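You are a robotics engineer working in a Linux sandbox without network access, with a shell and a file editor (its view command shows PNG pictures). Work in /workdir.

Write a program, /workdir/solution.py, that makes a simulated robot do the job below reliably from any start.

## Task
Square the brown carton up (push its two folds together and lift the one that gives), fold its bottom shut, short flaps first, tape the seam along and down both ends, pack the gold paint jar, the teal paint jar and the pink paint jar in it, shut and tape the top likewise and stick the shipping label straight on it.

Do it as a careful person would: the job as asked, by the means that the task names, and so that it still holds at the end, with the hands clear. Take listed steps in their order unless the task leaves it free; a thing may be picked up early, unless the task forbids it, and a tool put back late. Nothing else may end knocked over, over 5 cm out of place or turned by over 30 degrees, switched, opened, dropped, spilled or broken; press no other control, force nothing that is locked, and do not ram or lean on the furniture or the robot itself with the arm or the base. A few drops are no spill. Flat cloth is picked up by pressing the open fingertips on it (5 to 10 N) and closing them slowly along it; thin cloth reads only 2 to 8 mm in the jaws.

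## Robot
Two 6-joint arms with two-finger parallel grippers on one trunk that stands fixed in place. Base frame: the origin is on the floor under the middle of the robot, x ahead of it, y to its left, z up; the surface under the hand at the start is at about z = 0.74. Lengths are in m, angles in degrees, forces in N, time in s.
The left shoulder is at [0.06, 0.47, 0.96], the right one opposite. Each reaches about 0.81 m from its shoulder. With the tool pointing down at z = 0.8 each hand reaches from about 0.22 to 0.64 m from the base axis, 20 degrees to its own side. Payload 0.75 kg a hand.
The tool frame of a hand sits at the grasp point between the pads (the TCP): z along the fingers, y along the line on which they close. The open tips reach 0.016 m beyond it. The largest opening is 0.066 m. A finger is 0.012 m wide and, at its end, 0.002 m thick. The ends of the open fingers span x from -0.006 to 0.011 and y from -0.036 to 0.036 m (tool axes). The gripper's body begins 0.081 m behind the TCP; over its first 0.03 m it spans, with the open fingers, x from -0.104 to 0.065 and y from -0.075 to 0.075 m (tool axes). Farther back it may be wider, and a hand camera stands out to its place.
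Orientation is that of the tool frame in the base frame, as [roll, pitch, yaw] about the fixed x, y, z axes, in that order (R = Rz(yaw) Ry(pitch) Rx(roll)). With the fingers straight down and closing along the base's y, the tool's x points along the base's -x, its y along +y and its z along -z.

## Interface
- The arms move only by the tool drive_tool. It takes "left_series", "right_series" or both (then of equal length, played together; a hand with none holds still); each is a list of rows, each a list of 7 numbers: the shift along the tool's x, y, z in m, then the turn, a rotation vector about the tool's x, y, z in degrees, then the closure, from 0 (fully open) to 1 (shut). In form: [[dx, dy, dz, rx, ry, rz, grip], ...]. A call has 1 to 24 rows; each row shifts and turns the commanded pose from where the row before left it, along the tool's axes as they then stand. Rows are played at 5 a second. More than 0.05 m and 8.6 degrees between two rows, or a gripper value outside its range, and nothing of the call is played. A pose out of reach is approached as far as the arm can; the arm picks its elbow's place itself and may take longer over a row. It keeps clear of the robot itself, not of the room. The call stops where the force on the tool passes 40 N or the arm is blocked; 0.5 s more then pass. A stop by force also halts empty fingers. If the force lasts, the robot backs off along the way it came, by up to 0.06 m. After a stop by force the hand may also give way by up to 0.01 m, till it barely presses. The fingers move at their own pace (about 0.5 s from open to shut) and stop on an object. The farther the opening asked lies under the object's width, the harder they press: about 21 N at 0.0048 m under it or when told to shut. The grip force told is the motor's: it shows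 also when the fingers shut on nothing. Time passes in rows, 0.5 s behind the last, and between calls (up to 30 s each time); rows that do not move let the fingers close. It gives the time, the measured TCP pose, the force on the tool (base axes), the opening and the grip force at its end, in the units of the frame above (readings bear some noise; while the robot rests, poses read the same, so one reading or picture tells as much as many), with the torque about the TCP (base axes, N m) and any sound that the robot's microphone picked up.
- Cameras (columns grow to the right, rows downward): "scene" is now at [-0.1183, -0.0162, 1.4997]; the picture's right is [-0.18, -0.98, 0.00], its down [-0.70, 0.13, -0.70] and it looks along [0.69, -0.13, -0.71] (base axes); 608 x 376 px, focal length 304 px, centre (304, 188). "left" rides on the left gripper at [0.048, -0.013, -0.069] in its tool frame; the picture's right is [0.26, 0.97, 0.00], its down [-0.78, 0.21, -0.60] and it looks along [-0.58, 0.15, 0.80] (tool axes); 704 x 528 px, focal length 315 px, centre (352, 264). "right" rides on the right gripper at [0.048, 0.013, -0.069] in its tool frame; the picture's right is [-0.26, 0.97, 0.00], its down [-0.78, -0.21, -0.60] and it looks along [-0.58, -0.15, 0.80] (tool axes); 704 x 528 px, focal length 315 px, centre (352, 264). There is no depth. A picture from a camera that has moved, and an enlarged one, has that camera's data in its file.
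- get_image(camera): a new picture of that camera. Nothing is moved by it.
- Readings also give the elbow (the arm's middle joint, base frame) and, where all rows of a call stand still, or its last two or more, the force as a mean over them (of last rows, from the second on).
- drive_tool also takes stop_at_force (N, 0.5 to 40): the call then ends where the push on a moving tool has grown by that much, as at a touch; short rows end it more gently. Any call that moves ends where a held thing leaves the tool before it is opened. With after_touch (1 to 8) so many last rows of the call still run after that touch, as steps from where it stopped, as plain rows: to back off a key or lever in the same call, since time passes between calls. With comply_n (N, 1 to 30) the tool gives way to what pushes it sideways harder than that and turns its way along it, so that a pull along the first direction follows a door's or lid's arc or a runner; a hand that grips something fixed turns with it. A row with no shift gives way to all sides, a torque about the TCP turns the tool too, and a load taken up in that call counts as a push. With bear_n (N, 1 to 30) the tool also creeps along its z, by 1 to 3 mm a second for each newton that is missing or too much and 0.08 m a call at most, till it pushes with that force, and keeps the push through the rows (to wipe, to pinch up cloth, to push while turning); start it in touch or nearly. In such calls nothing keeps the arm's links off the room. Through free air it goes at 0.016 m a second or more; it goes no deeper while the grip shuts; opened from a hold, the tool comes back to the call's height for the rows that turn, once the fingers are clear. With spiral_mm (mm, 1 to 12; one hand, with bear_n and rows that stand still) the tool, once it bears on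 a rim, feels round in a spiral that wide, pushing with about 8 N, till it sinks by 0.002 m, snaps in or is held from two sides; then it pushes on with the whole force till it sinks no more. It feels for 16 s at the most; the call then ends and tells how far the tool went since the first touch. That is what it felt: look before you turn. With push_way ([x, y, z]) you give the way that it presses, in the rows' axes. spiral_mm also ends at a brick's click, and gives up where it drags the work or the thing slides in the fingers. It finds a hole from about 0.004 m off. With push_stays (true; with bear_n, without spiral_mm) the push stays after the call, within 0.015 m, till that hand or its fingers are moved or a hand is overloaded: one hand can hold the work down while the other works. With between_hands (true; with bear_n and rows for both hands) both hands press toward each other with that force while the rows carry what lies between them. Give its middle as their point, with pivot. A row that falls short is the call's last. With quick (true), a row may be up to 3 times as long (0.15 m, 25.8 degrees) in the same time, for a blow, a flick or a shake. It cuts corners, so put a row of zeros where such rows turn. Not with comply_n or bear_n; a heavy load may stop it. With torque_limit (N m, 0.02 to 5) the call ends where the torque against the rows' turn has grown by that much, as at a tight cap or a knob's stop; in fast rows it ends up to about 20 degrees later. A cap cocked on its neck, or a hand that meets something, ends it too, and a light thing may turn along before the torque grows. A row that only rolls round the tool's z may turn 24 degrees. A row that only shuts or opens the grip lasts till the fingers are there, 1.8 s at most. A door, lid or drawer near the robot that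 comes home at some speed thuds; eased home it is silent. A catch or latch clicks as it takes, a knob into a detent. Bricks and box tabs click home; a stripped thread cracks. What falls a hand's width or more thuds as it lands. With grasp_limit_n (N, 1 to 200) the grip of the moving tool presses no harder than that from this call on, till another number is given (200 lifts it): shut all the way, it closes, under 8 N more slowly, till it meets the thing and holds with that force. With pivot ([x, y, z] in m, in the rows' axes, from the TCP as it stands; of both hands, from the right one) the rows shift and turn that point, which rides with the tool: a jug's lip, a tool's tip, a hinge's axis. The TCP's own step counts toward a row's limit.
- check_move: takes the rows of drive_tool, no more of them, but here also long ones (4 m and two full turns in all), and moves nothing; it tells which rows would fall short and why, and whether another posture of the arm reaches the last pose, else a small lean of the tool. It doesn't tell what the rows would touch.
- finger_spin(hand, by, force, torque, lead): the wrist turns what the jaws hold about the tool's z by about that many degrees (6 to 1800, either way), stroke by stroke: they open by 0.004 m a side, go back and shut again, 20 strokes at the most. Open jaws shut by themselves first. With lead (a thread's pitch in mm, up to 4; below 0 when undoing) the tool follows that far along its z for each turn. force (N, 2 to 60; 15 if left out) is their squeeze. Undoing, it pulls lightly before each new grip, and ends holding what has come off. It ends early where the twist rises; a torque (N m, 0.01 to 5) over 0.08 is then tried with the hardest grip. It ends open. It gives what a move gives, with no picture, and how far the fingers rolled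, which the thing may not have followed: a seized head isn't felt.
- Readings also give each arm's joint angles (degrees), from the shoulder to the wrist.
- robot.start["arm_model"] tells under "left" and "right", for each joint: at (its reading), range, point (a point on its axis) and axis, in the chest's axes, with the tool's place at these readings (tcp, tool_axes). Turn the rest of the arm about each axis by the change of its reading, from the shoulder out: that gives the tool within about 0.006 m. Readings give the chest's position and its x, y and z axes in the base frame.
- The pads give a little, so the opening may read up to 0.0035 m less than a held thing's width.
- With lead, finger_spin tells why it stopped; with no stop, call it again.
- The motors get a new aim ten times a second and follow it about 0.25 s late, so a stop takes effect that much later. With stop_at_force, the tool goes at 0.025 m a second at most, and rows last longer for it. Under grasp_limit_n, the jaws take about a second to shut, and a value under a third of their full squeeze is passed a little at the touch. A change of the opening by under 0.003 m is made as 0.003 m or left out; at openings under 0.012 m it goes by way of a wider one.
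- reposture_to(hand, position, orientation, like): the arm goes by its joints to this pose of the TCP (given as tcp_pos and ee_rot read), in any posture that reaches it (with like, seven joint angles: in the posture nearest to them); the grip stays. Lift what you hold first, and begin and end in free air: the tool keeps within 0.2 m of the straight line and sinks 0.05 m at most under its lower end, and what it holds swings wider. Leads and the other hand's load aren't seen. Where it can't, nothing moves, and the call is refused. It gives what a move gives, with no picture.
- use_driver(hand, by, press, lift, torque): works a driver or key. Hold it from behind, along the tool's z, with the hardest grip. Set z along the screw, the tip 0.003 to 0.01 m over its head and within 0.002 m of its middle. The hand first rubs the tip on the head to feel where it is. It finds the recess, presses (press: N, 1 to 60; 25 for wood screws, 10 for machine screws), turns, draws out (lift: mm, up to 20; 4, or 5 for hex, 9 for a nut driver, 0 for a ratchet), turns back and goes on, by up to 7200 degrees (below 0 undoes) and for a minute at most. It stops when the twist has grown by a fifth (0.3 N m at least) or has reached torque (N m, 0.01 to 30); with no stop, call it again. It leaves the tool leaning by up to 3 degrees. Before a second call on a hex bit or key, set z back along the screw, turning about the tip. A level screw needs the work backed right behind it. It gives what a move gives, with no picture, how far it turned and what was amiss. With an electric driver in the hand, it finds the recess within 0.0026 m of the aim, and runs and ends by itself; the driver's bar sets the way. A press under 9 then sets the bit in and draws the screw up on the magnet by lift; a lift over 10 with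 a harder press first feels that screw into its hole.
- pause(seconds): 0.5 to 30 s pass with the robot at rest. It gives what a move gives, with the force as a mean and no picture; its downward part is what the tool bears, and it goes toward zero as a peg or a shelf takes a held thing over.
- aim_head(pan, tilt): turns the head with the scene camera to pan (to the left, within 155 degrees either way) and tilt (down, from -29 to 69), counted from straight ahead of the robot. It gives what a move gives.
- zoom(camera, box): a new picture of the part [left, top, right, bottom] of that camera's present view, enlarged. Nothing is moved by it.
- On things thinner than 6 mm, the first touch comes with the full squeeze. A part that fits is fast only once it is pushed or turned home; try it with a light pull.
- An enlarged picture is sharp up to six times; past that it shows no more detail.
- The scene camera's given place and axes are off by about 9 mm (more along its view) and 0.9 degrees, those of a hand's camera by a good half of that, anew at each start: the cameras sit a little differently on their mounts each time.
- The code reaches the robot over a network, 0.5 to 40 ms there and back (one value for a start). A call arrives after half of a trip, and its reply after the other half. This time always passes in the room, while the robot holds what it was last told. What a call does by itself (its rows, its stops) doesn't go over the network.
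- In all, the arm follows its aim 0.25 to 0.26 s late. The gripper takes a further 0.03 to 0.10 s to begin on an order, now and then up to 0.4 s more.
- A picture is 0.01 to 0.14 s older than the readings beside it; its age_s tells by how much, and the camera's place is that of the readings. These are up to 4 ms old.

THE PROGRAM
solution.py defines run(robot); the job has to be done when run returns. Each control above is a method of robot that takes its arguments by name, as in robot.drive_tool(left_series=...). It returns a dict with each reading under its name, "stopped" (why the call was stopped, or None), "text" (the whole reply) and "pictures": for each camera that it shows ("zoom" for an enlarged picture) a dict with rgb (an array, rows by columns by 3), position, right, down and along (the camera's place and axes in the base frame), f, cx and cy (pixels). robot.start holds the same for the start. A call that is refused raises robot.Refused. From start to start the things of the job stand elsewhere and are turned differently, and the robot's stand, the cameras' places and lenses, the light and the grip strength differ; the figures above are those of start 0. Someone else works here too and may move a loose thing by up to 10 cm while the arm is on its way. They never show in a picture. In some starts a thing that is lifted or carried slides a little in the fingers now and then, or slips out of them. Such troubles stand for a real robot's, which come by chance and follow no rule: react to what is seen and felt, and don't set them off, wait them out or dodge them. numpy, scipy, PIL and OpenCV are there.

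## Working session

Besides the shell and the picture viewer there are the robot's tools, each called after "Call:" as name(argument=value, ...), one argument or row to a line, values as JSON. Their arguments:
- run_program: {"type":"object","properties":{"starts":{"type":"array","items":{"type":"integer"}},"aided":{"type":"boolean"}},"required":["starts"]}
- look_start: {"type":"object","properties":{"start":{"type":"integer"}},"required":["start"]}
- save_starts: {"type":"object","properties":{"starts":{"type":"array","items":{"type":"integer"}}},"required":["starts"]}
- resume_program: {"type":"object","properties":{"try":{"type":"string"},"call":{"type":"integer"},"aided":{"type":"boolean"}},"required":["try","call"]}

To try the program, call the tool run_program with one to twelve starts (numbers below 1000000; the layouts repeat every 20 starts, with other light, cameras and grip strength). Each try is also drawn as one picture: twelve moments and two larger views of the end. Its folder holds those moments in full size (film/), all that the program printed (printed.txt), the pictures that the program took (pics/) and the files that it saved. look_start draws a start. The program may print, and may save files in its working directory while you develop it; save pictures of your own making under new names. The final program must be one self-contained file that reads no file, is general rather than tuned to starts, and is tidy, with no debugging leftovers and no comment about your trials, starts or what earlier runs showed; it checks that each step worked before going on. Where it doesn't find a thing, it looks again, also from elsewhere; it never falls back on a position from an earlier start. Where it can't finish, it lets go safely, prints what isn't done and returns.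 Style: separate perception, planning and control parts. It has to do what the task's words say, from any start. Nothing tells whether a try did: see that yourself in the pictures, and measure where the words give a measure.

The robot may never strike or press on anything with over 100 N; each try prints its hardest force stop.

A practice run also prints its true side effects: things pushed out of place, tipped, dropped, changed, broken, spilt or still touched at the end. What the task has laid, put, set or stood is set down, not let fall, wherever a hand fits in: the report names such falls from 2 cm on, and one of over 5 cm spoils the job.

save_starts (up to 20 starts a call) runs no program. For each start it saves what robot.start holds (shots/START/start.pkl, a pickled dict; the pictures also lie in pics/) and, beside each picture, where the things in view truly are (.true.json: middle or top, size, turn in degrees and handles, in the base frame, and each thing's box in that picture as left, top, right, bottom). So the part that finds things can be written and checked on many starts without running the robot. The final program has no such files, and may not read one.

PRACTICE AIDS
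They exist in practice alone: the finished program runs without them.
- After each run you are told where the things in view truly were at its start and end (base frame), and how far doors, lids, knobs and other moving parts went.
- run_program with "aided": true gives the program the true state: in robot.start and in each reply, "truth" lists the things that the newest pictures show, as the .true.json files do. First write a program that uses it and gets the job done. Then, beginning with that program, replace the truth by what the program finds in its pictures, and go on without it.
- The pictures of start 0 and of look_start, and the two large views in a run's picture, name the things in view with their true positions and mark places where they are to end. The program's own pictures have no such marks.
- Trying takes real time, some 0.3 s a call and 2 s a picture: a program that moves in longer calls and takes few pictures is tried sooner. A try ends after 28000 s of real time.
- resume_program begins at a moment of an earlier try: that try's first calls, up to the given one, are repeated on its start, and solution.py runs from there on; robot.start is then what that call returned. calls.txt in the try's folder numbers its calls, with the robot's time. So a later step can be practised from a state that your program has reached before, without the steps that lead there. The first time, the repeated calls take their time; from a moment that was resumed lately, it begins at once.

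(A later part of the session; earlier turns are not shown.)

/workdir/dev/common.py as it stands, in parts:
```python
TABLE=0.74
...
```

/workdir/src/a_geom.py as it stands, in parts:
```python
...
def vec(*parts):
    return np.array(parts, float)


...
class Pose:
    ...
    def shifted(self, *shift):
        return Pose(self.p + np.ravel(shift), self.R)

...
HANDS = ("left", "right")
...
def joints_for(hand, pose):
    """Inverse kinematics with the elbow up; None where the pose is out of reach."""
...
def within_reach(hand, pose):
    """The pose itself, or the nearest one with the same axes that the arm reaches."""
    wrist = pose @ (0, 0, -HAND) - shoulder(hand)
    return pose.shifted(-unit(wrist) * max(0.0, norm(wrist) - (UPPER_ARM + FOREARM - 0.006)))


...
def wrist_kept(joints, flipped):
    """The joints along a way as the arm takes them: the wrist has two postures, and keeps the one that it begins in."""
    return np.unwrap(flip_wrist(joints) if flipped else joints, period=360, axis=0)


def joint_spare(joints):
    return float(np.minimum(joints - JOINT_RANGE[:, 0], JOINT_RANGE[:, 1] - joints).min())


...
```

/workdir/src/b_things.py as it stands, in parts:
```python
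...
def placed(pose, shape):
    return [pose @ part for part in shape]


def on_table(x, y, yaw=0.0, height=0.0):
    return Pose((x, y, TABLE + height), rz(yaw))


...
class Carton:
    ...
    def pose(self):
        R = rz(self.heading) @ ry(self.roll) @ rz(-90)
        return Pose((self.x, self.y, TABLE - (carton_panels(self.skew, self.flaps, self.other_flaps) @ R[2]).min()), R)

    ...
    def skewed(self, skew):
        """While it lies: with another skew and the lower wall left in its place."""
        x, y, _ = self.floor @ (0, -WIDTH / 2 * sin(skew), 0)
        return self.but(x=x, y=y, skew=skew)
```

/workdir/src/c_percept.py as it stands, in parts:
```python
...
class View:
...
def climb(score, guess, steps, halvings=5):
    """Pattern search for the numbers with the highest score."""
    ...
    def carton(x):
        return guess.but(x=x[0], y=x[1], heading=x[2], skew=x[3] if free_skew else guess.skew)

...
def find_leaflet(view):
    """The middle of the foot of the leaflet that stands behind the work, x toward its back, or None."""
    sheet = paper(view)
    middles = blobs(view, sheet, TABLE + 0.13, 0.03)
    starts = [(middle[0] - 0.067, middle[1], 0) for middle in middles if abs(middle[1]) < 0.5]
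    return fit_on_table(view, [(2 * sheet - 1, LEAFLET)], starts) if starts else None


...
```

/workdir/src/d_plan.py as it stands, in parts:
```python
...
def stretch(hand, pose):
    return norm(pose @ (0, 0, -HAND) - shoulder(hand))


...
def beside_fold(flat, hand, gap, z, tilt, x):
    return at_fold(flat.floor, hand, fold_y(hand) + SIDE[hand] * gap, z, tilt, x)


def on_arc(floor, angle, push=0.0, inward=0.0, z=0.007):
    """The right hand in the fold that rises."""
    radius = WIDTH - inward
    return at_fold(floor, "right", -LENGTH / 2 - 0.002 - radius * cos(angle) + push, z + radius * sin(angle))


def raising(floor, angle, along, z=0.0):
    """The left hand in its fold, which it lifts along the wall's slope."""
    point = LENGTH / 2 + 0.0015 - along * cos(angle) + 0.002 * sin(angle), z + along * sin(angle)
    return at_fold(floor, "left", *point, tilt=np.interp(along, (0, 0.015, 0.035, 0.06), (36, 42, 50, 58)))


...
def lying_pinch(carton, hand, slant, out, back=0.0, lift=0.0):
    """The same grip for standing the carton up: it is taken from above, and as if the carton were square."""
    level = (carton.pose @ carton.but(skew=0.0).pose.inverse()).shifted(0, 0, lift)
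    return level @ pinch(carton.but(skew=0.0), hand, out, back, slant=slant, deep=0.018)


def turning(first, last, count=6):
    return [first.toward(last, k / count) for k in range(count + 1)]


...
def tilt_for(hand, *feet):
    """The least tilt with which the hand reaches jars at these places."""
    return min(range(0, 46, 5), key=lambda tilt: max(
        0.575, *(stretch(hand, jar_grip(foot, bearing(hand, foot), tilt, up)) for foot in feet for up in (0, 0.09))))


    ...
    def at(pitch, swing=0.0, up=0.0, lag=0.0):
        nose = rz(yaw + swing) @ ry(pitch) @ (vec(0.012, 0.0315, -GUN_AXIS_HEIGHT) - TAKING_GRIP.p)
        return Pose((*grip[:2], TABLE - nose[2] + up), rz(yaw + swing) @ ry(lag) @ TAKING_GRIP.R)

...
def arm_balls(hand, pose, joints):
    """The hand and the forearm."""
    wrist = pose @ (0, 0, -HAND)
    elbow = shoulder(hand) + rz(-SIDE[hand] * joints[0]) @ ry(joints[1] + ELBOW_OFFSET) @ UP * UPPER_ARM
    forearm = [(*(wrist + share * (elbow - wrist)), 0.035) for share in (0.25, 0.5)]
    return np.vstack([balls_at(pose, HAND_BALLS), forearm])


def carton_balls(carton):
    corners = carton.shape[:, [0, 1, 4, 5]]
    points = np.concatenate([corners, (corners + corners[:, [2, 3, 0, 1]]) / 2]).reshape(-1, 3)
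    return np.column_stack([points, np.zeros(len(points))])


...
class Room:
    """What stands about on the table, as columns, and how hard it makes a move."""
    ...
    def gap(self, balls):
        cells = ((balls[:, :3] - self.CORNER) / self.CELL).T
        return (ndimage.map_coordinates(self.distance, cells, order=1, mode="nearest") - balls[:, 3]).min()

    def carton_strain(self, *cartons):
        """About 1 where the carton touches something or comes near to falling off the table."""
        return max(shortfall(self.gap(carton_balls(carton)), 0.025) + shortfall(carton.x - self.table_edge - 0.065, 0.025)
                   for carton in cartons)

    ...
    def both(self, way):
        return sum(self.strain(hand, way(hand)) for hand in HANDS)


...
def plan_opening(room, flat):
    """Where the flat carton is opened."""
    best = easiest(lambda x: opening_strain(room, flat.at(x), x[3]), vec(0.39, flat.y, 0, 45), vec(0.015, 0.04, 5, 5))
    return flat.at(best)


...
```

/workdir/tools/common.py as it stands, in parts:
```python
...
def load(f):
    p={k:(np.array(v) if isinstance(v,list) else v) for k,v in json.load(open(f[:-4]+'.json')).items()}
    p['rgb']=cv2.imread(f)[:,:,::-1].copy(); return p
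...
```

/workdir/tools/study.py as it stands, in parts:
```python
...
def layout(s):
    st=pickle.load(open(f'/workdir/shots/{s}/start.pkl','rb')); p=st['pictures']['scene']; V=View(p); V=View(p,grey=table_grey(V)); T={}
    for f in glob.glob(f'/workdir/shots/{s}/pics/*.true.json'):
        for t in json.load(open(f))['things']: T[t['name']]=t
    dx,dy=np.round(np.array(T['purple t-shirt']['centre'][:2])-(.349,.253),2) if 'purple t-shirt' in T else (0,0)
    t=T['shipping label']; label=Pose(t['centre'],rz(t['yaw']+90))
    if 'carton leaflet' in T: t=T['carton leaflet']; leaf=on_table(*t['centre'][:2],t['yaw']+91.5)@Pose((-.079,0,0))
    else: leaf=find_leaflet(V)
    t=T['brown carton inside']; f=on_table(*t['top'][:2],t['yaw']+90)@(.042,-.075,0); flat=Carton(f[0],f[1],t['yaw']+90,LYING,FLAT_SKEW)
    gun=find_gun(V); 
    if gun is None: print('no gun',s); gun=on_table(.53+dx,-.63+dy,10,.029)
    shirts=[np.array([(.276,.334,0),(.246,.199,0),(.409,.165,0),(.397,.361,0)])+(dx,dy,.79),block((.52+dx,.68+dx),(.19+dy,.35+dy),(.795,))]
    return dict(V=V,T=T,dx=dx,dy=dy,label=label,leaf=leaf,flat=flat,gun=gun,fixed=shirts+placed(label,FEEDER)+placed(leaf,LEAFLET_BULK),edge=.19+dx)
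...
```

View /workdir/start0/pics/000_scene.png

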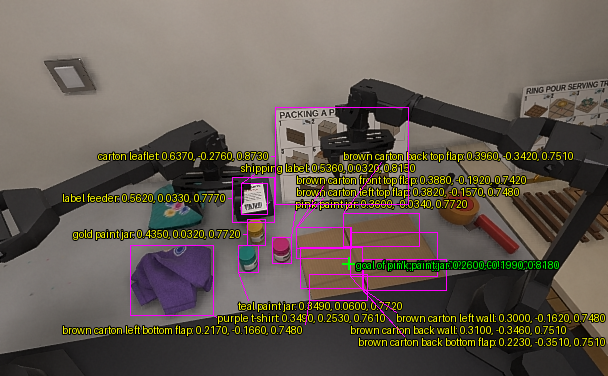

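```bash
cd /workdir/tools; python3 - <<'E'
import re
s=open('study.py').read()
s=s.replace("else: leaf=find_leaflet(V)","else: leaf=find_leaflet(V) or on_table(.556+dx,-.28+dy)")
open('study.py','w').write(s)
E
cat > terms.py <<'E'
from study import *
def terms(room,hand,poses,grip=None):
    out=[]
    for P in poses:
        j=joints_for(hand,within_reach(hand,P)); B=arm_balls(hand,P,j); g=[room.gap(b[None]) for b in B]; k=int(np.argmin(g))
        out.append(f"gap {g[k]*1000:.0f}@ball{k}{np.round(B[k,:3],2)} str {stretch(hand,P):.3f} j{np.round(j).astype(int)}")
    J=np.array([joints_for(hand,within_reach(hand,P)) for P in poses])
    print(' ',hand,'spare',[round(joint_spare(wrist_kept(J,f))) for f in (0,1)]); print('\n'.join('      '+o for o in out))
if __name__=='__main__':
  for s in map(int,sys.argv[1:]):
    L=layout(s); room=Room(L['fixed']+placed(L['gun'],GUN),L['edge']); flat=L['flat']; print(s,L['dx'],L['dy'],'flat',flat.place,'leaf',L['leaf'].p,'label',L['label'].p,'gun',L['gun'].p)
    goal=plan_opening(room,flat); print('goal',goal.place); floor=goal.floor; lying=goal.skewed(33.)
    print('open'); terms(room,'left',[beside_fold(goal, "left", 0.018, 0, None, -0.005), raising(floor, 80, 0.035), raising(floor, 115, 0.06)])
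    terms(room,'right',[beside_fold(goal, "right", 0.018, 0, None, -0.005), on_arc(floor, 60), on_arc(floor, 115)])
    st=lying.but(roll=STANDING).at((.38,-.02+(lying.y+.17)*.5,0)); way=turning(lying,st,3); slant=42
    print('carton gaps',[round(room.gap(carton_balls(c)),3) for c in way])
    for h in HANDS: terms(room,h,[lying_pinch(lying, h, slant, 8, 0.035)]+[lying_pinch(each, h, slant, 25, lift=0.024 * (each is not way[0])) for each in way]+[lying_pinch(st, h, slant, 10, 0.045)])
E
python3 terms.py 10 0
```

```text
10 0.1 0.2 flat [ 0.405 -0.053  2.   ] leaf [ 0.656 -0.08   0.74 ] label [0.601 0.278 0.815] gun [ 0.649 -0.432  0.769]
goal [ 0.401 -0.053  0.   ]
open
  left spare [34, 25]
      gap 62@ball4[0.48 0.22 0.84] str 0.392 j[ 30  36 111  69  33 -30]
      gap 67@ball4[0.48 0.22 0.85] str 0.384 j[ 27  36 113  87  43 -47]
      gap 70@ball4[0.48 0.27 0.86] str 0.365 j[ 21  35 117  91  53 -56]
  right spare [38, -29]
      gap 25@ball1[ 0.4  -0.36  0.8 ] str 0.354 j[ 16  32 120  63  36 -39]
      gap 170@ball1[ 0.4  -0.27  0.94] str 0.399 j[ 29  16 109  42  46   1]
      gap 189@ball7[ 0.35 -0.09  0.95] str 0.481 j[44 29 86 33 45 24]
carton gaps [np.float64(0.094), np.float64(0.082), np.float64(0.138), np.float64(0.133)]
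  left spare [3, -42]
      gap -2@ball7[0.19 0.1  0.84] str 0.352 j[ 79  24 120 -75  47 131]
      gap 22@ball7[0.22 0.14 0.82] str 0.312 j[  69   24  129 -109   33  146]
      gap 149@ball6[0.25 0.19 0.98] str 0.367 j[ 53   2 117  -1  38  34]
      gap 205@ball14[0.27 0.32 1.21] str 0.458 j[36 11 93 24 78 16]
      gap 172@ball4[0.51 0.2  1.01] str 0.526 j[ 25  32  71  37 108  18]
      gap 183@ball4[0.54 0.19 1.02] str 0.579 j[ 28  43  45  31 123  34]
  right spare [2, -49]
      gap -2@ball6[ 0.19 -0.14  0.84] str 0.314 j[ 77  20 129 -80  45 137]
      gap 22@ball6[ 0.22 -0.18  0.82] str 0.276 j[  66   21  137 -119   34  154]
      gap 149@ball7[ 0.25 -0.18  0.98] str 0.376 j[ 54   4 115  -2  38  35]
      gap 208@ball14[ 0.28 -0.27  1.2 ] str 0.493 j[43 18 83 24 78 23]
      gap 210@ball4[ 0.51 -0.09  1.01] str 0.581 j[ 36  47  44  44 110  34]
      gap 188@ball9[ 0.54 -0.1   1.14] str 0.637 j[ 38  54  27  38 124  48]
0 0.0 0.0 flat [ 0.306 -0.272  3.   ] leaf [ 0.558 -0.273  0.74 ] label [0.536 0.032 0.815] gun [ 0.537 -0.64   0.769]
goal [ 0.383 -0.202  7.5  ]
open
  left spare [28, -63]
      gap 47@ball4[0.42 0.08 0.84] str 0.445 j[51 42 97 64 20  1]
      gap 53@ball4[0.42 0.08 0.85] str 0.430 j[ 50  41 101 105  25 -38]
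      gap 30@ball0[0.34 0.13 0.8 ] str 0.390 j[ 46  37 111 121  36 -58]
  right spare [37, 0]
      gap 28@ball1[ 0.42 -0.51  0.8 ] str 0.367 j[ -8  33 117  44  49 -50]
      gap 134@ball4[ 0.48 -0.37  0.98] str 0.365 j[  7  11 117  39  59 -24]
      gap 158@ball4[ 0.47 -0.23  0.99] str 0.390 j[ 28  14 111  42  50  -5]
carton gaps [np.float64(0.023), np.float64(0.032), np.float64(0.012), np.float64(0.05)]
  left spare [0, -46]
      gap -3@ball6[ 0.15 -0.05  0.84] str 0.532 j[ 87  50  69 -53  69 110]
      gap -29@ball7[ 0.18 -0.03  0.82] str 0.476 j[ 82  43  88 -66  47 112]
      gap 134@ball12[0.29 0.01 0.92] str 0.463 j[ 67  20  92 -11  47  58]
      gap 199@ball12[0.32 0.06 0.98] str 0.507 j[48 21 78 23 77 30]
      gap 167@ball4[0.51 0.13 1.01] str 0.561 j[ 33  40  56  41 109  28]
      gap 180@ball4[0.54 0.11 1.02] str 0.616 j[ 35  54  27  37 126  46]
  right spare [-171, -21]
      gap -3@ball6[ 0.18 -0.32  0.84] str 0.140 j[  62    3  165 -123   40  166]
      gap 21@ball6[ 0.22 -0.35  0.82] str 0.139 j[  33   13  165 -179   45  180]
      gap 150@ball7[ 0.25 -0.31  0.98] str 0.292 j[ 35 -13 134  14  38   1]
      gap 203@ball14[ 0.27 -0.34  1.21] str 0.440 j[32  7 98 24 79  9]
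      gap 129@ball9[ 0.51 -0.22  1.12] str 0.542 j[ 29  36  64  39 108  22]
      gap 105@ball9[ 0.54 -0.17  1.14] str 0.597 j[ 32  51  31  35 126  42]
```

```bash
cd /workdir/tools; cat > g1.py <<'E'
from terms import *
def tumble_strain(room,lying,standing,slant,out=25):
    way=turning(lying,standing,6)
    return (room.carton_strain(*way[::2], standing.but(skew=OVERBENT_SKEW))
            + room.both(lambda hand: [lying_pinch(lying, hand, slant, 8, 0.03)]
                        + [lying_pinch(each, hand, slant, out, lift=0.024 * (each is not way[0])) for each in way]
                        + [lying_pinch(standing, hand, slant, 10, 0.03)]))
def open_strain(room,flat):
    floor=flat.floor
    ways = {"left": [beside_fold(flat, "left", 0.018, 0, None, -0.005), raising(floor, 80, 0.035), raising(floor, 115, 0.06)],
            "right": [beside_fold(flat, "right", 0.018, 0, None, -0.005), on_arc(floor, 60), on_arc(floor, 115)]}
    return room.carton_strain(flat, flat.skewed(-26.0)) + room.both(ways.get)
for s in map(int,sys.argv[1:]):
    L=layout(s); room=Room(L['fixed']+placed(L['gun'],GUN),L['edge']); flat=L['flat']; print(s,L['dx'],L['dy'],'flat',flat.place,'leaf',L['leaf'].p,'label',L['label'].p,'gun',L['gun'].p)
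    def parts(x):
        f=flat.at(x[:3]); ly=f.skewed(33.); return open_strain(room,f),tumble_strain(room,ly,ly.but(roll=STANDING).at(x[3:6]),x[6],x[7])
    for y0 in (-.22,-.12,-.04):
        t0=time.time(); x,top=climb(lambda x:-sum(parts(x))-.002*((x[7]-22)/4)**2,(.39,y0,0,.3+L['dx']*.6,0,0,48,22),(.015,.03,6,.015,.03,6,4,4),2); print(y0,x,np.round(parts(x),2),round(time.time()-t0))
E
(python3 g1.py 0 10 > /tmp/o1 &  python3 g1.py 7 4 > /tmp/o2; wait); cat /tmp/o1 /tmp/o2
```

```text
0 0.0 0.0 flat [ 0.306 -0.272  3.   ] leaf [ 0.558 -0.273  0.74 ] label [0.536 0.032 0.815] gun [ 0.537 -0.64   0.769]
-0.22 [ 0.371 -0.205  1.5    0.27  -0.007  0.    63.    32.   ] [0.17 1.11] 8
-0.12 [ 0.345 -0.24  -6.     0.27  -0.007  0.    63.    38.   ] [0.05 1.41] 7
-0.04 [ 0.36  -0.07   0.     0.274 -0.015  0.    58.    49.   ] [2.75 0.3 ] 8
10 0.1 0.2 flat [ 0.405 -0.053  2.   ] leaf [ 0.656 -0.08   0.74 ] label [0.601 0.278 0.815] gun [ 0.649 -0.432  0.769]
-0.22 [  0.39   -0.25  -12.      0.36   -0.037   6.     46.     34.   ] [1.67 4.16] 7
-0.12 [ 0.458 -0.135 -1.5    0.379  0.     0.    33.     8.   ] [0.58 0.  ] 8
-0.04 [ 0.439 -0.033  0.     0.383  0.     0.    30.    22.   ] [0. 0.] 7
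7 0.0 0.0 flat [  0.369  -0.238 -10.   ] leaf [ 0.554 -0.297  0.74 ] label [0.567 0.008 0.815] gun [ 0.619 -0.683  0.769]
-0.22 [ 0.398 -0.25   1.5    0.277 -0.03   1.5   57.    18.   ] [0.1  0.27] 8
-0.12 [ 0.39  -0.24   0.     0.277 -0.052  3.    58.    24.   ] [0.06 0.42] 7
-0.04 [ 0.398 -0.25   1.5    0.277 -0.03   1.5   57.    18.   ] [0.1  0.27] 8
4 0.0 0.1 flat [ 0.345 -0.214 13.   ] leaf [ 0.553 -0.166  0.74 ] label [0.473 0.154 0.815] gun [ 0.59  -0.541  0.769]
-0.22 [ 0.398 -0.228  0.     0.277  0.     0.    56.    22.   ] [0.57 0.1 ] 9
-0.12 [ 0.398 -0.142 -3.     0.277 -0.007  0.    55.    28.   ] [1.19 0.1 ] 7
-0.04 [ 0.398 -0.228  0.     0.277  0.     0.    56.    22.   ] [0.57 0.1 ] 10
```

```bash
cd /workdir/tools; cat > g2.py <<'E'
from terms import *
def lp(carton, hand, slant, out, back=0.0, lift=0.0, high=0.0):
    P=lying_pinch(carton,hand,slant,out,back,lift); return P.shifted(carton.pose.R[:,1]*high)
def ways(lying,standing,sl,out,high):
    way=turning(lying,standing,6)
    return way,{h:[lp(lying,h,s,8,.03,0,high)]+[lp(e,h,s,out,0,.024*(e is not way[0]),high) for e in way]+[lp(standing,h,s,10,.02,0,high)] for h,s in zip(HANDS,sl)}
def tumble_strain(room,lying,standing,sl,out,high):
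    way,W=ways(lying,standing,sl,out,high)
    return room.carton_strain(*way[::2], standing.but(skew=OVERBENT_SKEW)) + room.both(W.get)
def open_ways(flat):
    floor=flat.floor
    return {"left": [beside_fold(flat, "left", 0.018, 0, None, -0.005), raising(floor, 80, 0.035), raising(floor, 115, 0.06)],
            "right": [beside_fold(flat, "right", 0.018, 0, None, -0.005), on_arc(floor, 60), on_arc(floor, 115)]}
def open_strain(room,flat):
    return room.carton_strain(flat, flat.skewed(-26.0)) + room.both(open_ways(flat).get)
if __name__=='__main__':
  for s in map(int,sys.argv[1:]):
    L=layout(s); room=Room(L['fixed']+placed(L['gun'],GUN),L['edge']); flat=L['flat']
    def parts(x):
        f=flat.at(x[:3]); ly=f.skewed(33.); return open_strain(room,f),tumble_strain(room,ly,ly.but(roll=STANDING).at(x[3:6]),x[6:8],x[8],x[9])
    t0=time.time(); x,top=climb(lambda x:-sum(parts(x))-.01*((x[8]-25)/4)**2-.01*(x[9]/.01)**2,(.39+L['dx']*.5,-.2+L['dy']*.8,0,.28+L['dx'],0,0,42,50,25,0),(.015,.03,6,.015,.03,6,4,4,4,.01),2); print(s,L['dx'],L['dy'],x,np.round(parts(x),2),round(time.time()-t0))
    if s==0:
        f=flat.at(x[:3]); ly=f.skewed(33.); way,W=ways(ly,ly.but(roll=STANDING).at(x[3:6]),x[6:8],x[8],x[9]); print([round(room.gap(carton_balls(c)),3) for c in way])
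        for h in HANDS: terms(room,h,W[h]); terms(room,h,open_ways(f)[h])
E
(python3 g2.py 0 1 2 3 4 5 6 7 8 9 > /tmp/o1 &  python3 g2.py 10 11 12 13 14 15 16 17 18 19 > /tmp/o2; wait); cat /tmp/o1 /tmp/o2
```

```text
0 0.0 0.0 [ 0.356 -0.26  -6.     0.28  -0.007 -6.    42.    59.    37.     0.032] [0.05 0.03] 19
[np.float64(0.046), np.float64(0.021), np.float64(0.039), np.float64(0.062), np.float64(0.072), np.float64(0.054), np.float64(0.026)]
  left spare [11, -50]
      gap 27@ball6[ 0.17 -0.06  0.87] str 0.528 j[ 85  46  70 -55  59  99]
      gap 21@ball7[ 0.21 -0.02  0.85] str 0.456 j[ 75  36  94 -75  24  96]
      gap 106@ball7[0.22 0.01 0.94] str 0.452 j[ 69  23  95 -20  28  45]
      gap 153@ball12[ 0.29 -0.01  0.95] str 0.462 j[62 17 92  9 43 22]
      gap 179@ball12[0.29 0.03 0.97] str 0.478 j[54 16 87 23 60 13]
      gap 195@ball12[0.3  0.06 0.99] str 0.492 j[46 19 83 33 76 10]
      gap 200@ball12[0.31 0.1  0.99] str 0.501 j[39 23 80 40 90  9]
      gap 163@ball4[0.46 0.14 1.  ] str 0.504 j[ 32  30  79  45 101   9]
      gap 163@ball4[0.47 0.1  1.  ] str 0.565 j[ 40  41  54  32 115  36]
  left spare [17, -38]
      gap 19@ball4[0.46 0.01 0.84] str 0.520 j[51 53 73 46 36 11]
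      gap 28@ball4[0.46 0.01 0.85] str 0.508 j[ 49  51  77  73  36 -13]
      gap 30@ball4[0.47 0.05 0.86] str 0.477 j[ 45  47  88  90  41 -33]
  right spare [11, -61]
      gap 50@ball11[ 0.22 -0.34  0.88] str 0.167 j[ 62 -20 159 -50  35 101]
      gap 32@ball6[ 0.18 -0.39  0.87] str 0.131 j[ 27 -19 166  53   2 -56]
      gap 100@ball12[ 0.25 -0.32  0.9 ] str 0.224 j[ 29 -27 148  13  41  -8]
      gap 134@ball12[ 0.25 -0.29  0.95] str 0.299 j[ 29 -19 132  20  61  -6]
      gap 162@ball12[ 0.26 -0.26  0.98] str 0.361 j[ 29  -8 118  27  77  -3]
      gap 179@ball12[ 0.27 -0.22  0.99] str 0.409 j[ 29   3 107  34  89   1]
      gap 183@ball12[ 0.28 -0.19  0.99] str 0.445 j[29 16 97 43 98  5]
      gap 175@ball12[ 0.29 -0.15  0.97] str 0.475 j[ 30  29  88  52 105   9]
      gap 157@ball9[ 0.49 -0.17  1.07] str 0.532 j[ 35  38  69  44 115  39]
  right spare [43, -2]
      gap 29@ball4[ 0.41 -0.54  0.84] str 0.284 j[-23  26 135  51  42 -62]
      gap 139@ball7[ 0.28 -0.42  0.94] str 0.287 j[ -4  -2 135  42  54 -25]
      gap 153@ball7[ 0.3  -0.29  0.95] str 0.325 j[ 23   3 126  45  42  -3]
1 0.05 0.05 [ 0.423 -0.16  -3.     0.33  -0.015 -1.5   41.    47.    25.     0.01 ] [0.   0.01] 11
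2 0.0 0.05 [ 0.371 -0.138 10.5    0.28   0.     3.    55.    46.    22.     0.03 ] [0.01 0.01] 15
3 0.0 0.2 [ 0.375 -0.04  -3.     0.28   0.052 -6.    47.    59.    35.     0.02 ] [0.   0.01] 16
4 0.0 0.1 [ 0.398 -0.142 -3.     0.28  -0.03   0.    53.    56.    29.     0.005] [1.19 0.01] 11
5 0.05 0.05 [ 0.411 -0.16  -6.     0.33   0.    -3.    39.    47.    25.     0.017] [0.01 0.01] 16
6 0.05 0.05 [ 0.366 -0.145  0.     0.323  0.     0.    40.    40.    34.     0.048] [0.01 0.23] 14
7 0.0 0.0 [ 0.386 -0.245  0.     0.28  -0.015  0.    50.    51.    23.     0.03 ] [0.01 0.02] 18
8 0.05 0.2 [ 0.415 -0.01   6.     0.33  -0.045  6.    47.    39.    28.     0.02 ] [0.02 0.03] 13
9 0.0 0.1 [ 0.383 -0.188  0.     0.28  -0.007  0.    51.    52.    31.     0.025] [0.   0.02] 15
10 0.1 0.2 [ 0.44 -0.04  0.    0.38  0.    0.   34.   34.   25.    0.  ] [0. 0.] 7
11 0.1 0.15 [  0.41   -0.058  -6.      0.369   0.052 -15.     28.     57.     20.      0.005] [0.12 0.4 ] 19
12 0.0 0.15 [ 0.375 -0.088 -6.     0.28   0.037 -6.    47.    61.    27.     0.02 ] [0.   0.03] 15
13 0.1 0.1 [ 0.44  -0.128  0.     0.38   0.015 -6.    32.    44.    22.    -0.005] [0. 0.] 16
14 0.0 0.1 [ 0.326 -0.158  0.     0.276  0.     0.    51.    51.    25.     0.035] [0.05 0.1 ] 15
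15 0.05 0.0 [ 0.423 -0.23  -1.5    0.326 -0.03   0.    45.    50.    17.     0.003] [0.02 0.08] 17
16 0.05 0.05 [ 0.325 -0.16   0.     0.315  0.03  -3.    38.    38.    25.     0.055] [0.17 0.52] 15
17 0 0 [ 0.413 -0.125 -6.     0.28  -0.015 -3.    50.    56.    25.     0.   ] [0.16 0.  ] 10
18 0.1 0.15 [ 0.455 -0.08  -6.     0.38   0.     0.    34.    34.    25.     0.   ] [0. 0.] 8
19 0 0 [ 0.409 -0.215 -6.     0.28  -0.075  0.    50.    57.    26.     0.   ] [0. 0.] 10
```

```bash
cd /workdir
cat runs/*/log.txt | grep '!!' | sed -E 's/[0-9]+(\.[0-9]+)?/N/g' | cut -c1-260 | sort | uniq -c | sort -rn | head -30; grep -h "joint angles\|>> \[" runs/082_start10/log.txt | head; python3 - <<'E'
import pickle,numpy as np
for f in ('082_start10/st_taped','083_start10/st_label','081_start10/st_held'):
    try: print(f,pickle.load(open(f'/workdir/runs/{f}.pkl','rb'))['j'])
    except Exception as e: print(e)
E
grep -h rooms runs/08[0-4]_start10/log.txt runs/079_start10/log.txt
```

```text
     32    !! None ['stops so far: N, the hardest at N N']
     30    !! None ["right joints allow a turn about the tool's z of: [N, -N]"]
     28    !! None ['heard: rip']
     12    !! stopped in row N (right hand): the force on the tool passed its limit at N N (the readings are from after the stop); the commanded pose is now the measured one []
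      9    !! None ['heard: snap']
      9    !! None ['heard: rip, rip']
      5    !! stopped in row N (right hand): the force on the tool passed its limit at N N (the readings are from after the stop); the commanded pose is now the measured one ['stops so far: N, the hardest at N N', 'stopped in row N (right hand): the force on the tool 
      5    !! stopped in row N (left hand): the force on the tool passed its limit at N N (the readings are from after the stop); the commanded pose is now the measured one ['stops so far: N, the hardest at N N', 'stopped in row N (left hand): the force on the tool pa
      5    !! None ['left hand out of reach, approached as far as the arm can: row N (row N: joint N at its end (N is at the shoulder); short by N m and N degrees)']
      2    !! stopped in row N (right hand): the held thing left the tool; the commanded pose is now the measured one []
      2    !! None ['left_mean force: [N, -N, -N]', 'right_mean force: [N, N, N]', "right joints allow a turn about the tool's z of: [N, -N]"]
      2    !! None ['heard: snap, rip']
      2    !! None ['heard: rip, snap']
      2    !! None ["right hand out of reach, approached as far as the arm can: row N (row N: the arm can't take that pose from this posture; short by N m and N degrees)"]
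      1    !! stopped in row N (left hand): the held thing left the tool; the commanded pose is now the measured one ['stopped in row N (left hand): the held thing left the tool; the commanded pose is now the measured one']
      1    !! stopped in row N (left hand): the force on the tool passed its limit at N N (the readings are from after the stop); the commanded pose is now the measured one []
      1    !! stopped in row N (left hand): the arm was blocked (hand on the other arm); the commanded pose is now the measured one ['the left wrist leant on something, up to N N', 'stops so far: N, the hardest at N N', 'stopped in row N (left hand): the arm was block
      1    !! stopped (right hand): the force on the tool passed its limit at N N (the readings are from after the stop); the commanded pose is now the measured one ['the left wrist leant on something, up to N N', 'stops so far: N, the hardest at N N', 'stopped (right
      1    !! None ['right hand out of reach, approached as far as the arm can: row N (row N: the arm would meet the other arm; short by N m and N degrees)', 'the left wrist leant on something, up to N N', 'stops so far: N, the hardest at N N']
      1    !! None ['right hand out of reach, approached as far as the arm can: row N (row N: the arm would meet the other arm; short by N m and N degrees)', 'stops so far: N, the hardest at N N']
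      1    !! None ['right hand out of reach, approached as far as the arm can: row N (row N: the arm is stretched; short by N m and N degrees)']
      1    !! None ['right hand out of reach, approached as far as the arm can: row N (row N: joint N at its end (N is at the shoulder); short by N m and N degrees)']
      1    !! None ['left_mean force: [N, -N, -N]', 'right_mean force: [-N, -N, N]', "right joints allow a turn about the tool's z of: [N, -N]"]
      1    !! None ['left_mean force: [N, -N, -N]', 'right_mean force: [-N, -N, -N]', "right joints allow a turn about the tool's z of: [N, -N]"]
      1    !! None ['left hand out of reach, approached as far as the arm can: row N (row N: the arm would meet the other arm; short by N m and N degrees)', 'right hand out of reach, approached as far as the arm can: row N (row N: the arm would meet the other arm; sho
      1    !! None ['heard: rip, rip, rip']
      1    !! None ["left joints allow a turn about the tool's z of: [N, -N]", "right joints allow a turn about the tool's z of: [N, -N]"]
   >> [  0.15   -0.025 -25.   ] roller [153.  -4. -33.] lean -24 side -1 0.0217 []
   >> [  0.125  -0.025 -25.   ] roller [128.  -5. -33.] lean -24 side -1 0.0217 []
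   >> [  0.116  -0.025 -25.   ] roller [128.  -4. -34.] lean -23 side -0 0.0217 []
   >> [  0.11   -0.025 -25.   ] roller [128.  -6. -35.] lean -22 side -1 0.022 []
   >> [  0.104  -0.025 -25.   ] roller [129.  -6. -40.] lean -20 side -1 0.0222 ['rip']
   >> [0.105 0.035 8.   ] roller [105.   4.  34.] lean 8 side 1 0.0217 ['rip']
   >> [ 0.1   -0.004  8.   ] roller [95.  1. 13.] lean 7 side -1 0.0217 ['snap', 'rip']
   >> [ 0.045 -0.004  8.   ] roller [43. -3. 13.] lean 7 side -1 0.0217 ['rip', 'rip']
   >> [-0.03  -0.004  8.   ] roller [-35.  -1.  13.] lean 7 side -0 0.0217 ['rip', 'rip']
   >> [-0.095 -0.004  8.   ] roller [-104.    2.   13.] lean 6 side -0 0.0217 ['rip', 'rip']
082_start10/st_taped {'left': array([ 32. ,  -5.8, 100.5,   0.2,  87.1,  32.1]), 'right': array([ 32. ,  -7.4, 101.2,   0.2,  86.9,  32.2])}
083_start10/st_label {'left': array([  49.2,   26.2,  135.4,   58.1,  -64.4, -106.2]), 'right': array([ 32.1,  -7.3, 101. ,   0.2,  86.9,  32.2])}
081_start10/st_held {'left': array([61.3, 43.2, 68.3, -1.3, 36.1,  2.6]), 'right': array([ 36.1, -10.3, 120.5,  39.6,  45.3,  23.1])}
rooms left [-122, 24] [ 54.   8. 139.  17. -30. -64.]
rooms right [-107, 22] [ 20.  14. 129. -76. -44. -12.]
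rooms left [20, 3] [33. 38. 61. -8. 69. 34.]
rooms left [-99, -99] [  17.   35.   66.    3.   94. -169.]
rooms left [-99, -99] [  24.    2.  116.    3.   70. -163.]
rooms left [32, -10] [42. 22. 81.  9. 71. 30.]
rooms right [33, -29] [48. 18. 87.  6. 66. 55.]
rooms left [26, 11] [  73.   22.   86.  -18.   53. -136.]
rooms right [21, 0] [ 22.  48.  39.  22. 105.  63.]
rooms left [20, 6] [ 62.  50.  38.  11.  87. -65.]
rooms right [34, -1] [ 36.  27.  78.   4.  64. -19.]
rooms left [30, -6] [ 50.  29.  77.   7.  45. -13.]
rooms right [43, -21] [ 34.  -9. 135.  54.  36.   3.]
rooms right [60, -4] [  7.  -0. 105.  -1.  66.   8.]
rooms left [11, 41] [ 10.  16. 137. -31. -36.  16.]
rooms right [2, 35] [  8.  30. 142. -54. -70.   7.]
rooms left [29, 29] [  42.   25.  128.   54.  -58. -112.]
rooms right [42, 21] [ 35.  28.  83.  26.  60. -75.]
rooms left [27, -83] [ 89.  33.  84. -65.  76.  60.]
rooms right [1, 13] [  10.   44.   64. -121.  -92.   15.]
```

```bash
cd /workdir; cp -r src old/src_ctx6; cat runs/086_start0/calls.txt | head -20; ls runs/086_start0/pics | head -30; python3 - <<'E'
import pickle
v=pickle.load(open('/workdir/runs/086_start0/survey.pkl','rb'))
for k,p in v['P'].items(): print(k,p['rgb'].shape,round(p['f']),p['cx'],p['cy'],p['position'])
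E
cat > tools/j1.py <<'E'
from study import *
for s in range(20):
    T={}
    for f in glob.glob(f'/workdir/shots/{s}/pics/*.true.json'):
        for t in json.load(open(f))['things']: T[t['name']]=t
    J=[np.array(T[n+' paint jar']['centre']) for n in JARS if n+' paint jar' in T]
    print(s,[(np.round(j[:2],2).tolist(),tilt_for('left',vec(*j[:2],TABLE))) for j in J],'label',T['shipping label']['centre'][:2],T['shipping label']['yaw']+90,'shirt',T.get('purple t-shirt',{}).get('centre'))
E
cd tools; python3 j1.py
```

```text
1 2.7 s reposture_to
2 5.1 s reposture_to
3 6.9 s aim_head
4 6.9 s get_image
5 9.7 s aim_head
6 9.7 s get_image
7 12.0 s aim_head
8 12.0 s get_image
9 13.7 s aim_head
10 13.7 s get_image
11 15.1 s aim_head
12 15.1 s get_image
13 15.1 s zoom
14 15.2 s zoom
15 15.2 s zoom
16 16.6 s aim_head
17 16.6 s get_image
18 16.7 s zoom
19 18.7 s aim_head
20 18.7 s get_image
000_left.json
000_left.png
000_right.json
000_right.png
000_scene.json
000_scene.png
005_scene.json
005_scene.png
007_scene.json
007_scene.png
009_scene.json
009_scene.png
011_scene.json
011_scene.png
013_scene.json
013_scene.png
014_zoom.json
014_zoom.png
015_zoom.json
015_zoom.png
016_zoom.json
016_zoom.png
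018_scene.json
018_scene.png
019_zoom.json
019_zoom.png
021_scene.json
021_scene.png
(-75, 62) (376, 608, 3) 304 304.0 188.0 [-0.1888 -0.0679  1.476 ]
(75, 62) (376, 608, 3) 304 304.0 188.0 [-0.1887  0.0679  1.476 ]
(-30, 52) (376, 608, 3) 304 304.0 188.0 [-0.1351 -0.0415  1.4895]
(25, 52) (376, 608, 3) 304 304.0 188.0 [-0.1318  0.0352  1.4895]
(0, 52) (376, 608, 3) 304 304.0 188.0 [-0.124   0.      1.4895]
jars (376, 608, 3) 1062 328.5 137.3 [-0.124   0.      1.4895]
label (376, 608, 3) 1776 368.3 386.8 [-0.124   0.      1.4895]
carton (376, 608, 3) 863 34.1 63.0 [-0.124   0.      1.4895]
gun (376, 608, 3) 1240 16.3 361.4 [-0.1352 -0.0416  1.4895]
0 [([0.44, 0.03], 5), ([0.35, 0.06], 0), ([0.36, -0.03], 10)] label [0.536, 0.032] 2.0 shirt [0.349, 0.253, 0.761]
1 [([0.35, 0.09], 0), ([0.5, 0.15], 0), ([0.47, -0.01], 20)] label [0.622, 0.057] -9.0 shirt [0.399, 0.303, 0.761]
2 [([0.42, 0.15], 0), ([0.31, 0.05], 0), ([0.4, -0.01], 10)] label [0.52, 0.08] 0.0 shirt [0.349, 0.303, 0.761]
3 [([0.44, 0.16], 0), ([0.39, 0.26], 0), ([0.31, 0.23], 0)] label [0.557, 0.248] -14.0 shirt [0.349, 0.453, 0.761]
4 [([0.35, 0.2], 0), ([0.25, 0.1], 0), ([0.36, 0.04], 0)] label [0.473, 0.154] 6.0 shirt [0.349, 0.353, 0.761]
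5 [([0.42, 0.12], 0), ([0.33, 0.07], 0), ([0.45, 0.04], 10)] label [0.618, 0.073] 18.0 shirt [0.399, 0.303, 0.761]
6 [([0.34, -0.01], 0), ([0.35, 0.18], 0), ([0.42, 0.08], 0)] label [0.548, 0.093] -2.0 shirt [0.399, 0.303, 0.761]
7 [([0.29, 0.0], 0), ([0.44, 0.11], 0), ([0.45, 0.01], 15)] label [0.567, 0.008] -8.0 shirt [0.349, 0.253, 0.761]
8 [([0.36, 0.22], 0), ([0.45, 0.16], 0), ([0.46, 0.33], 0)] label [0.59, 0.205] 36.0 shirt [0.399, 0.453, 0.761]
9 [([0.37, 0.1], 0), ([0.29, 0.2], 0), ([0.41, 0.19], 0)] label [0.55, 0.098] 27.0 shirt [0.349, 0.353, 0.761]
10 [([0.4, 0.21], 0), ([0.44, 0.29], 0), ([0.54, 0.17], 5)] label [0.601, 0.278] 3.0 shirt [0.449, 0.453, 0.761]
11 [([0.51, 0.21], 0), ([0.36, 0.19], 0), ([0.46, 0.09], 0)] label [0.62, 0.18] 0.0 shirt [0.449, 0.403, 0.761]
12 [([0.31, 0.16], 0), ([0.43, 0.14], 0), ([0.31, 0.26], 0)] label [0.577, 0.158] 18.0 shirt [0.349, 0.403, 0.761]
13 [([0.35, 0.18], 0), ([0.44, 0.2], 0), ([0.43, 0.06], 0)] label [0.62, 0.13] 0.0 shirt [0.449, 0.353, 0.761]
14 [([0.28, 0.06], 0), ([0.32, 0.2], 0), ([0.4, 0.15], 0)] label [0.52, 0.13] 0.0 shirt [0.349, 0.353, 0.761]
15 [([0.36, -0.05], 15), ([0.42, 0.11], 0), ([0.44, -0.06], 30)] label [0.587, 0.064] 7.0 shirt [0.399, 0.253, 0.761]
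16 [([0.37, 0.0], 0), ([0.34, 0.15], 0), ([0.43, 0.09], 0)] label [0.628, 0.066] -20.0 shirt [0.399, 0.303, 0.761]
17 [([0.38, 0.09], 0), ([0.48, 0.12], 0), ([0.42, 0.2], 0)] label [0.6, 0.162] -11.0 shirt None
18 [([0.55, 0.13], 10), ([0.37, 0.12], 0), ([0.46, 0.16], 0)] label [0.659, 0.201] 13.0 shirt [0.449, 0.403, 0.761]
19 [([0.48, 0.01], 20), ([0.32, 0.04], 0), ([0.32, -0.07], 15)] label [0.612, 0.053] -13.0 shirt None
```

```bash
cd /workdir; python3 - <<'E'
import pickle,cv2,numpy as np
ims=[]
for s in (0,3):
    v=pickle.load(open(f'/workdir/runs/086_start{s}/survey.pkl','rb')); ims.append(np.hstack([v['P'][k]['rgb'][...,::-1] for k in ((25,52),(-30,52))]))
cv2.imwrite('v/a.png',np.clip(np.vstack(ims)*1.3,0,255).astype(np.uint8))
E
```

```text
(no output)
```

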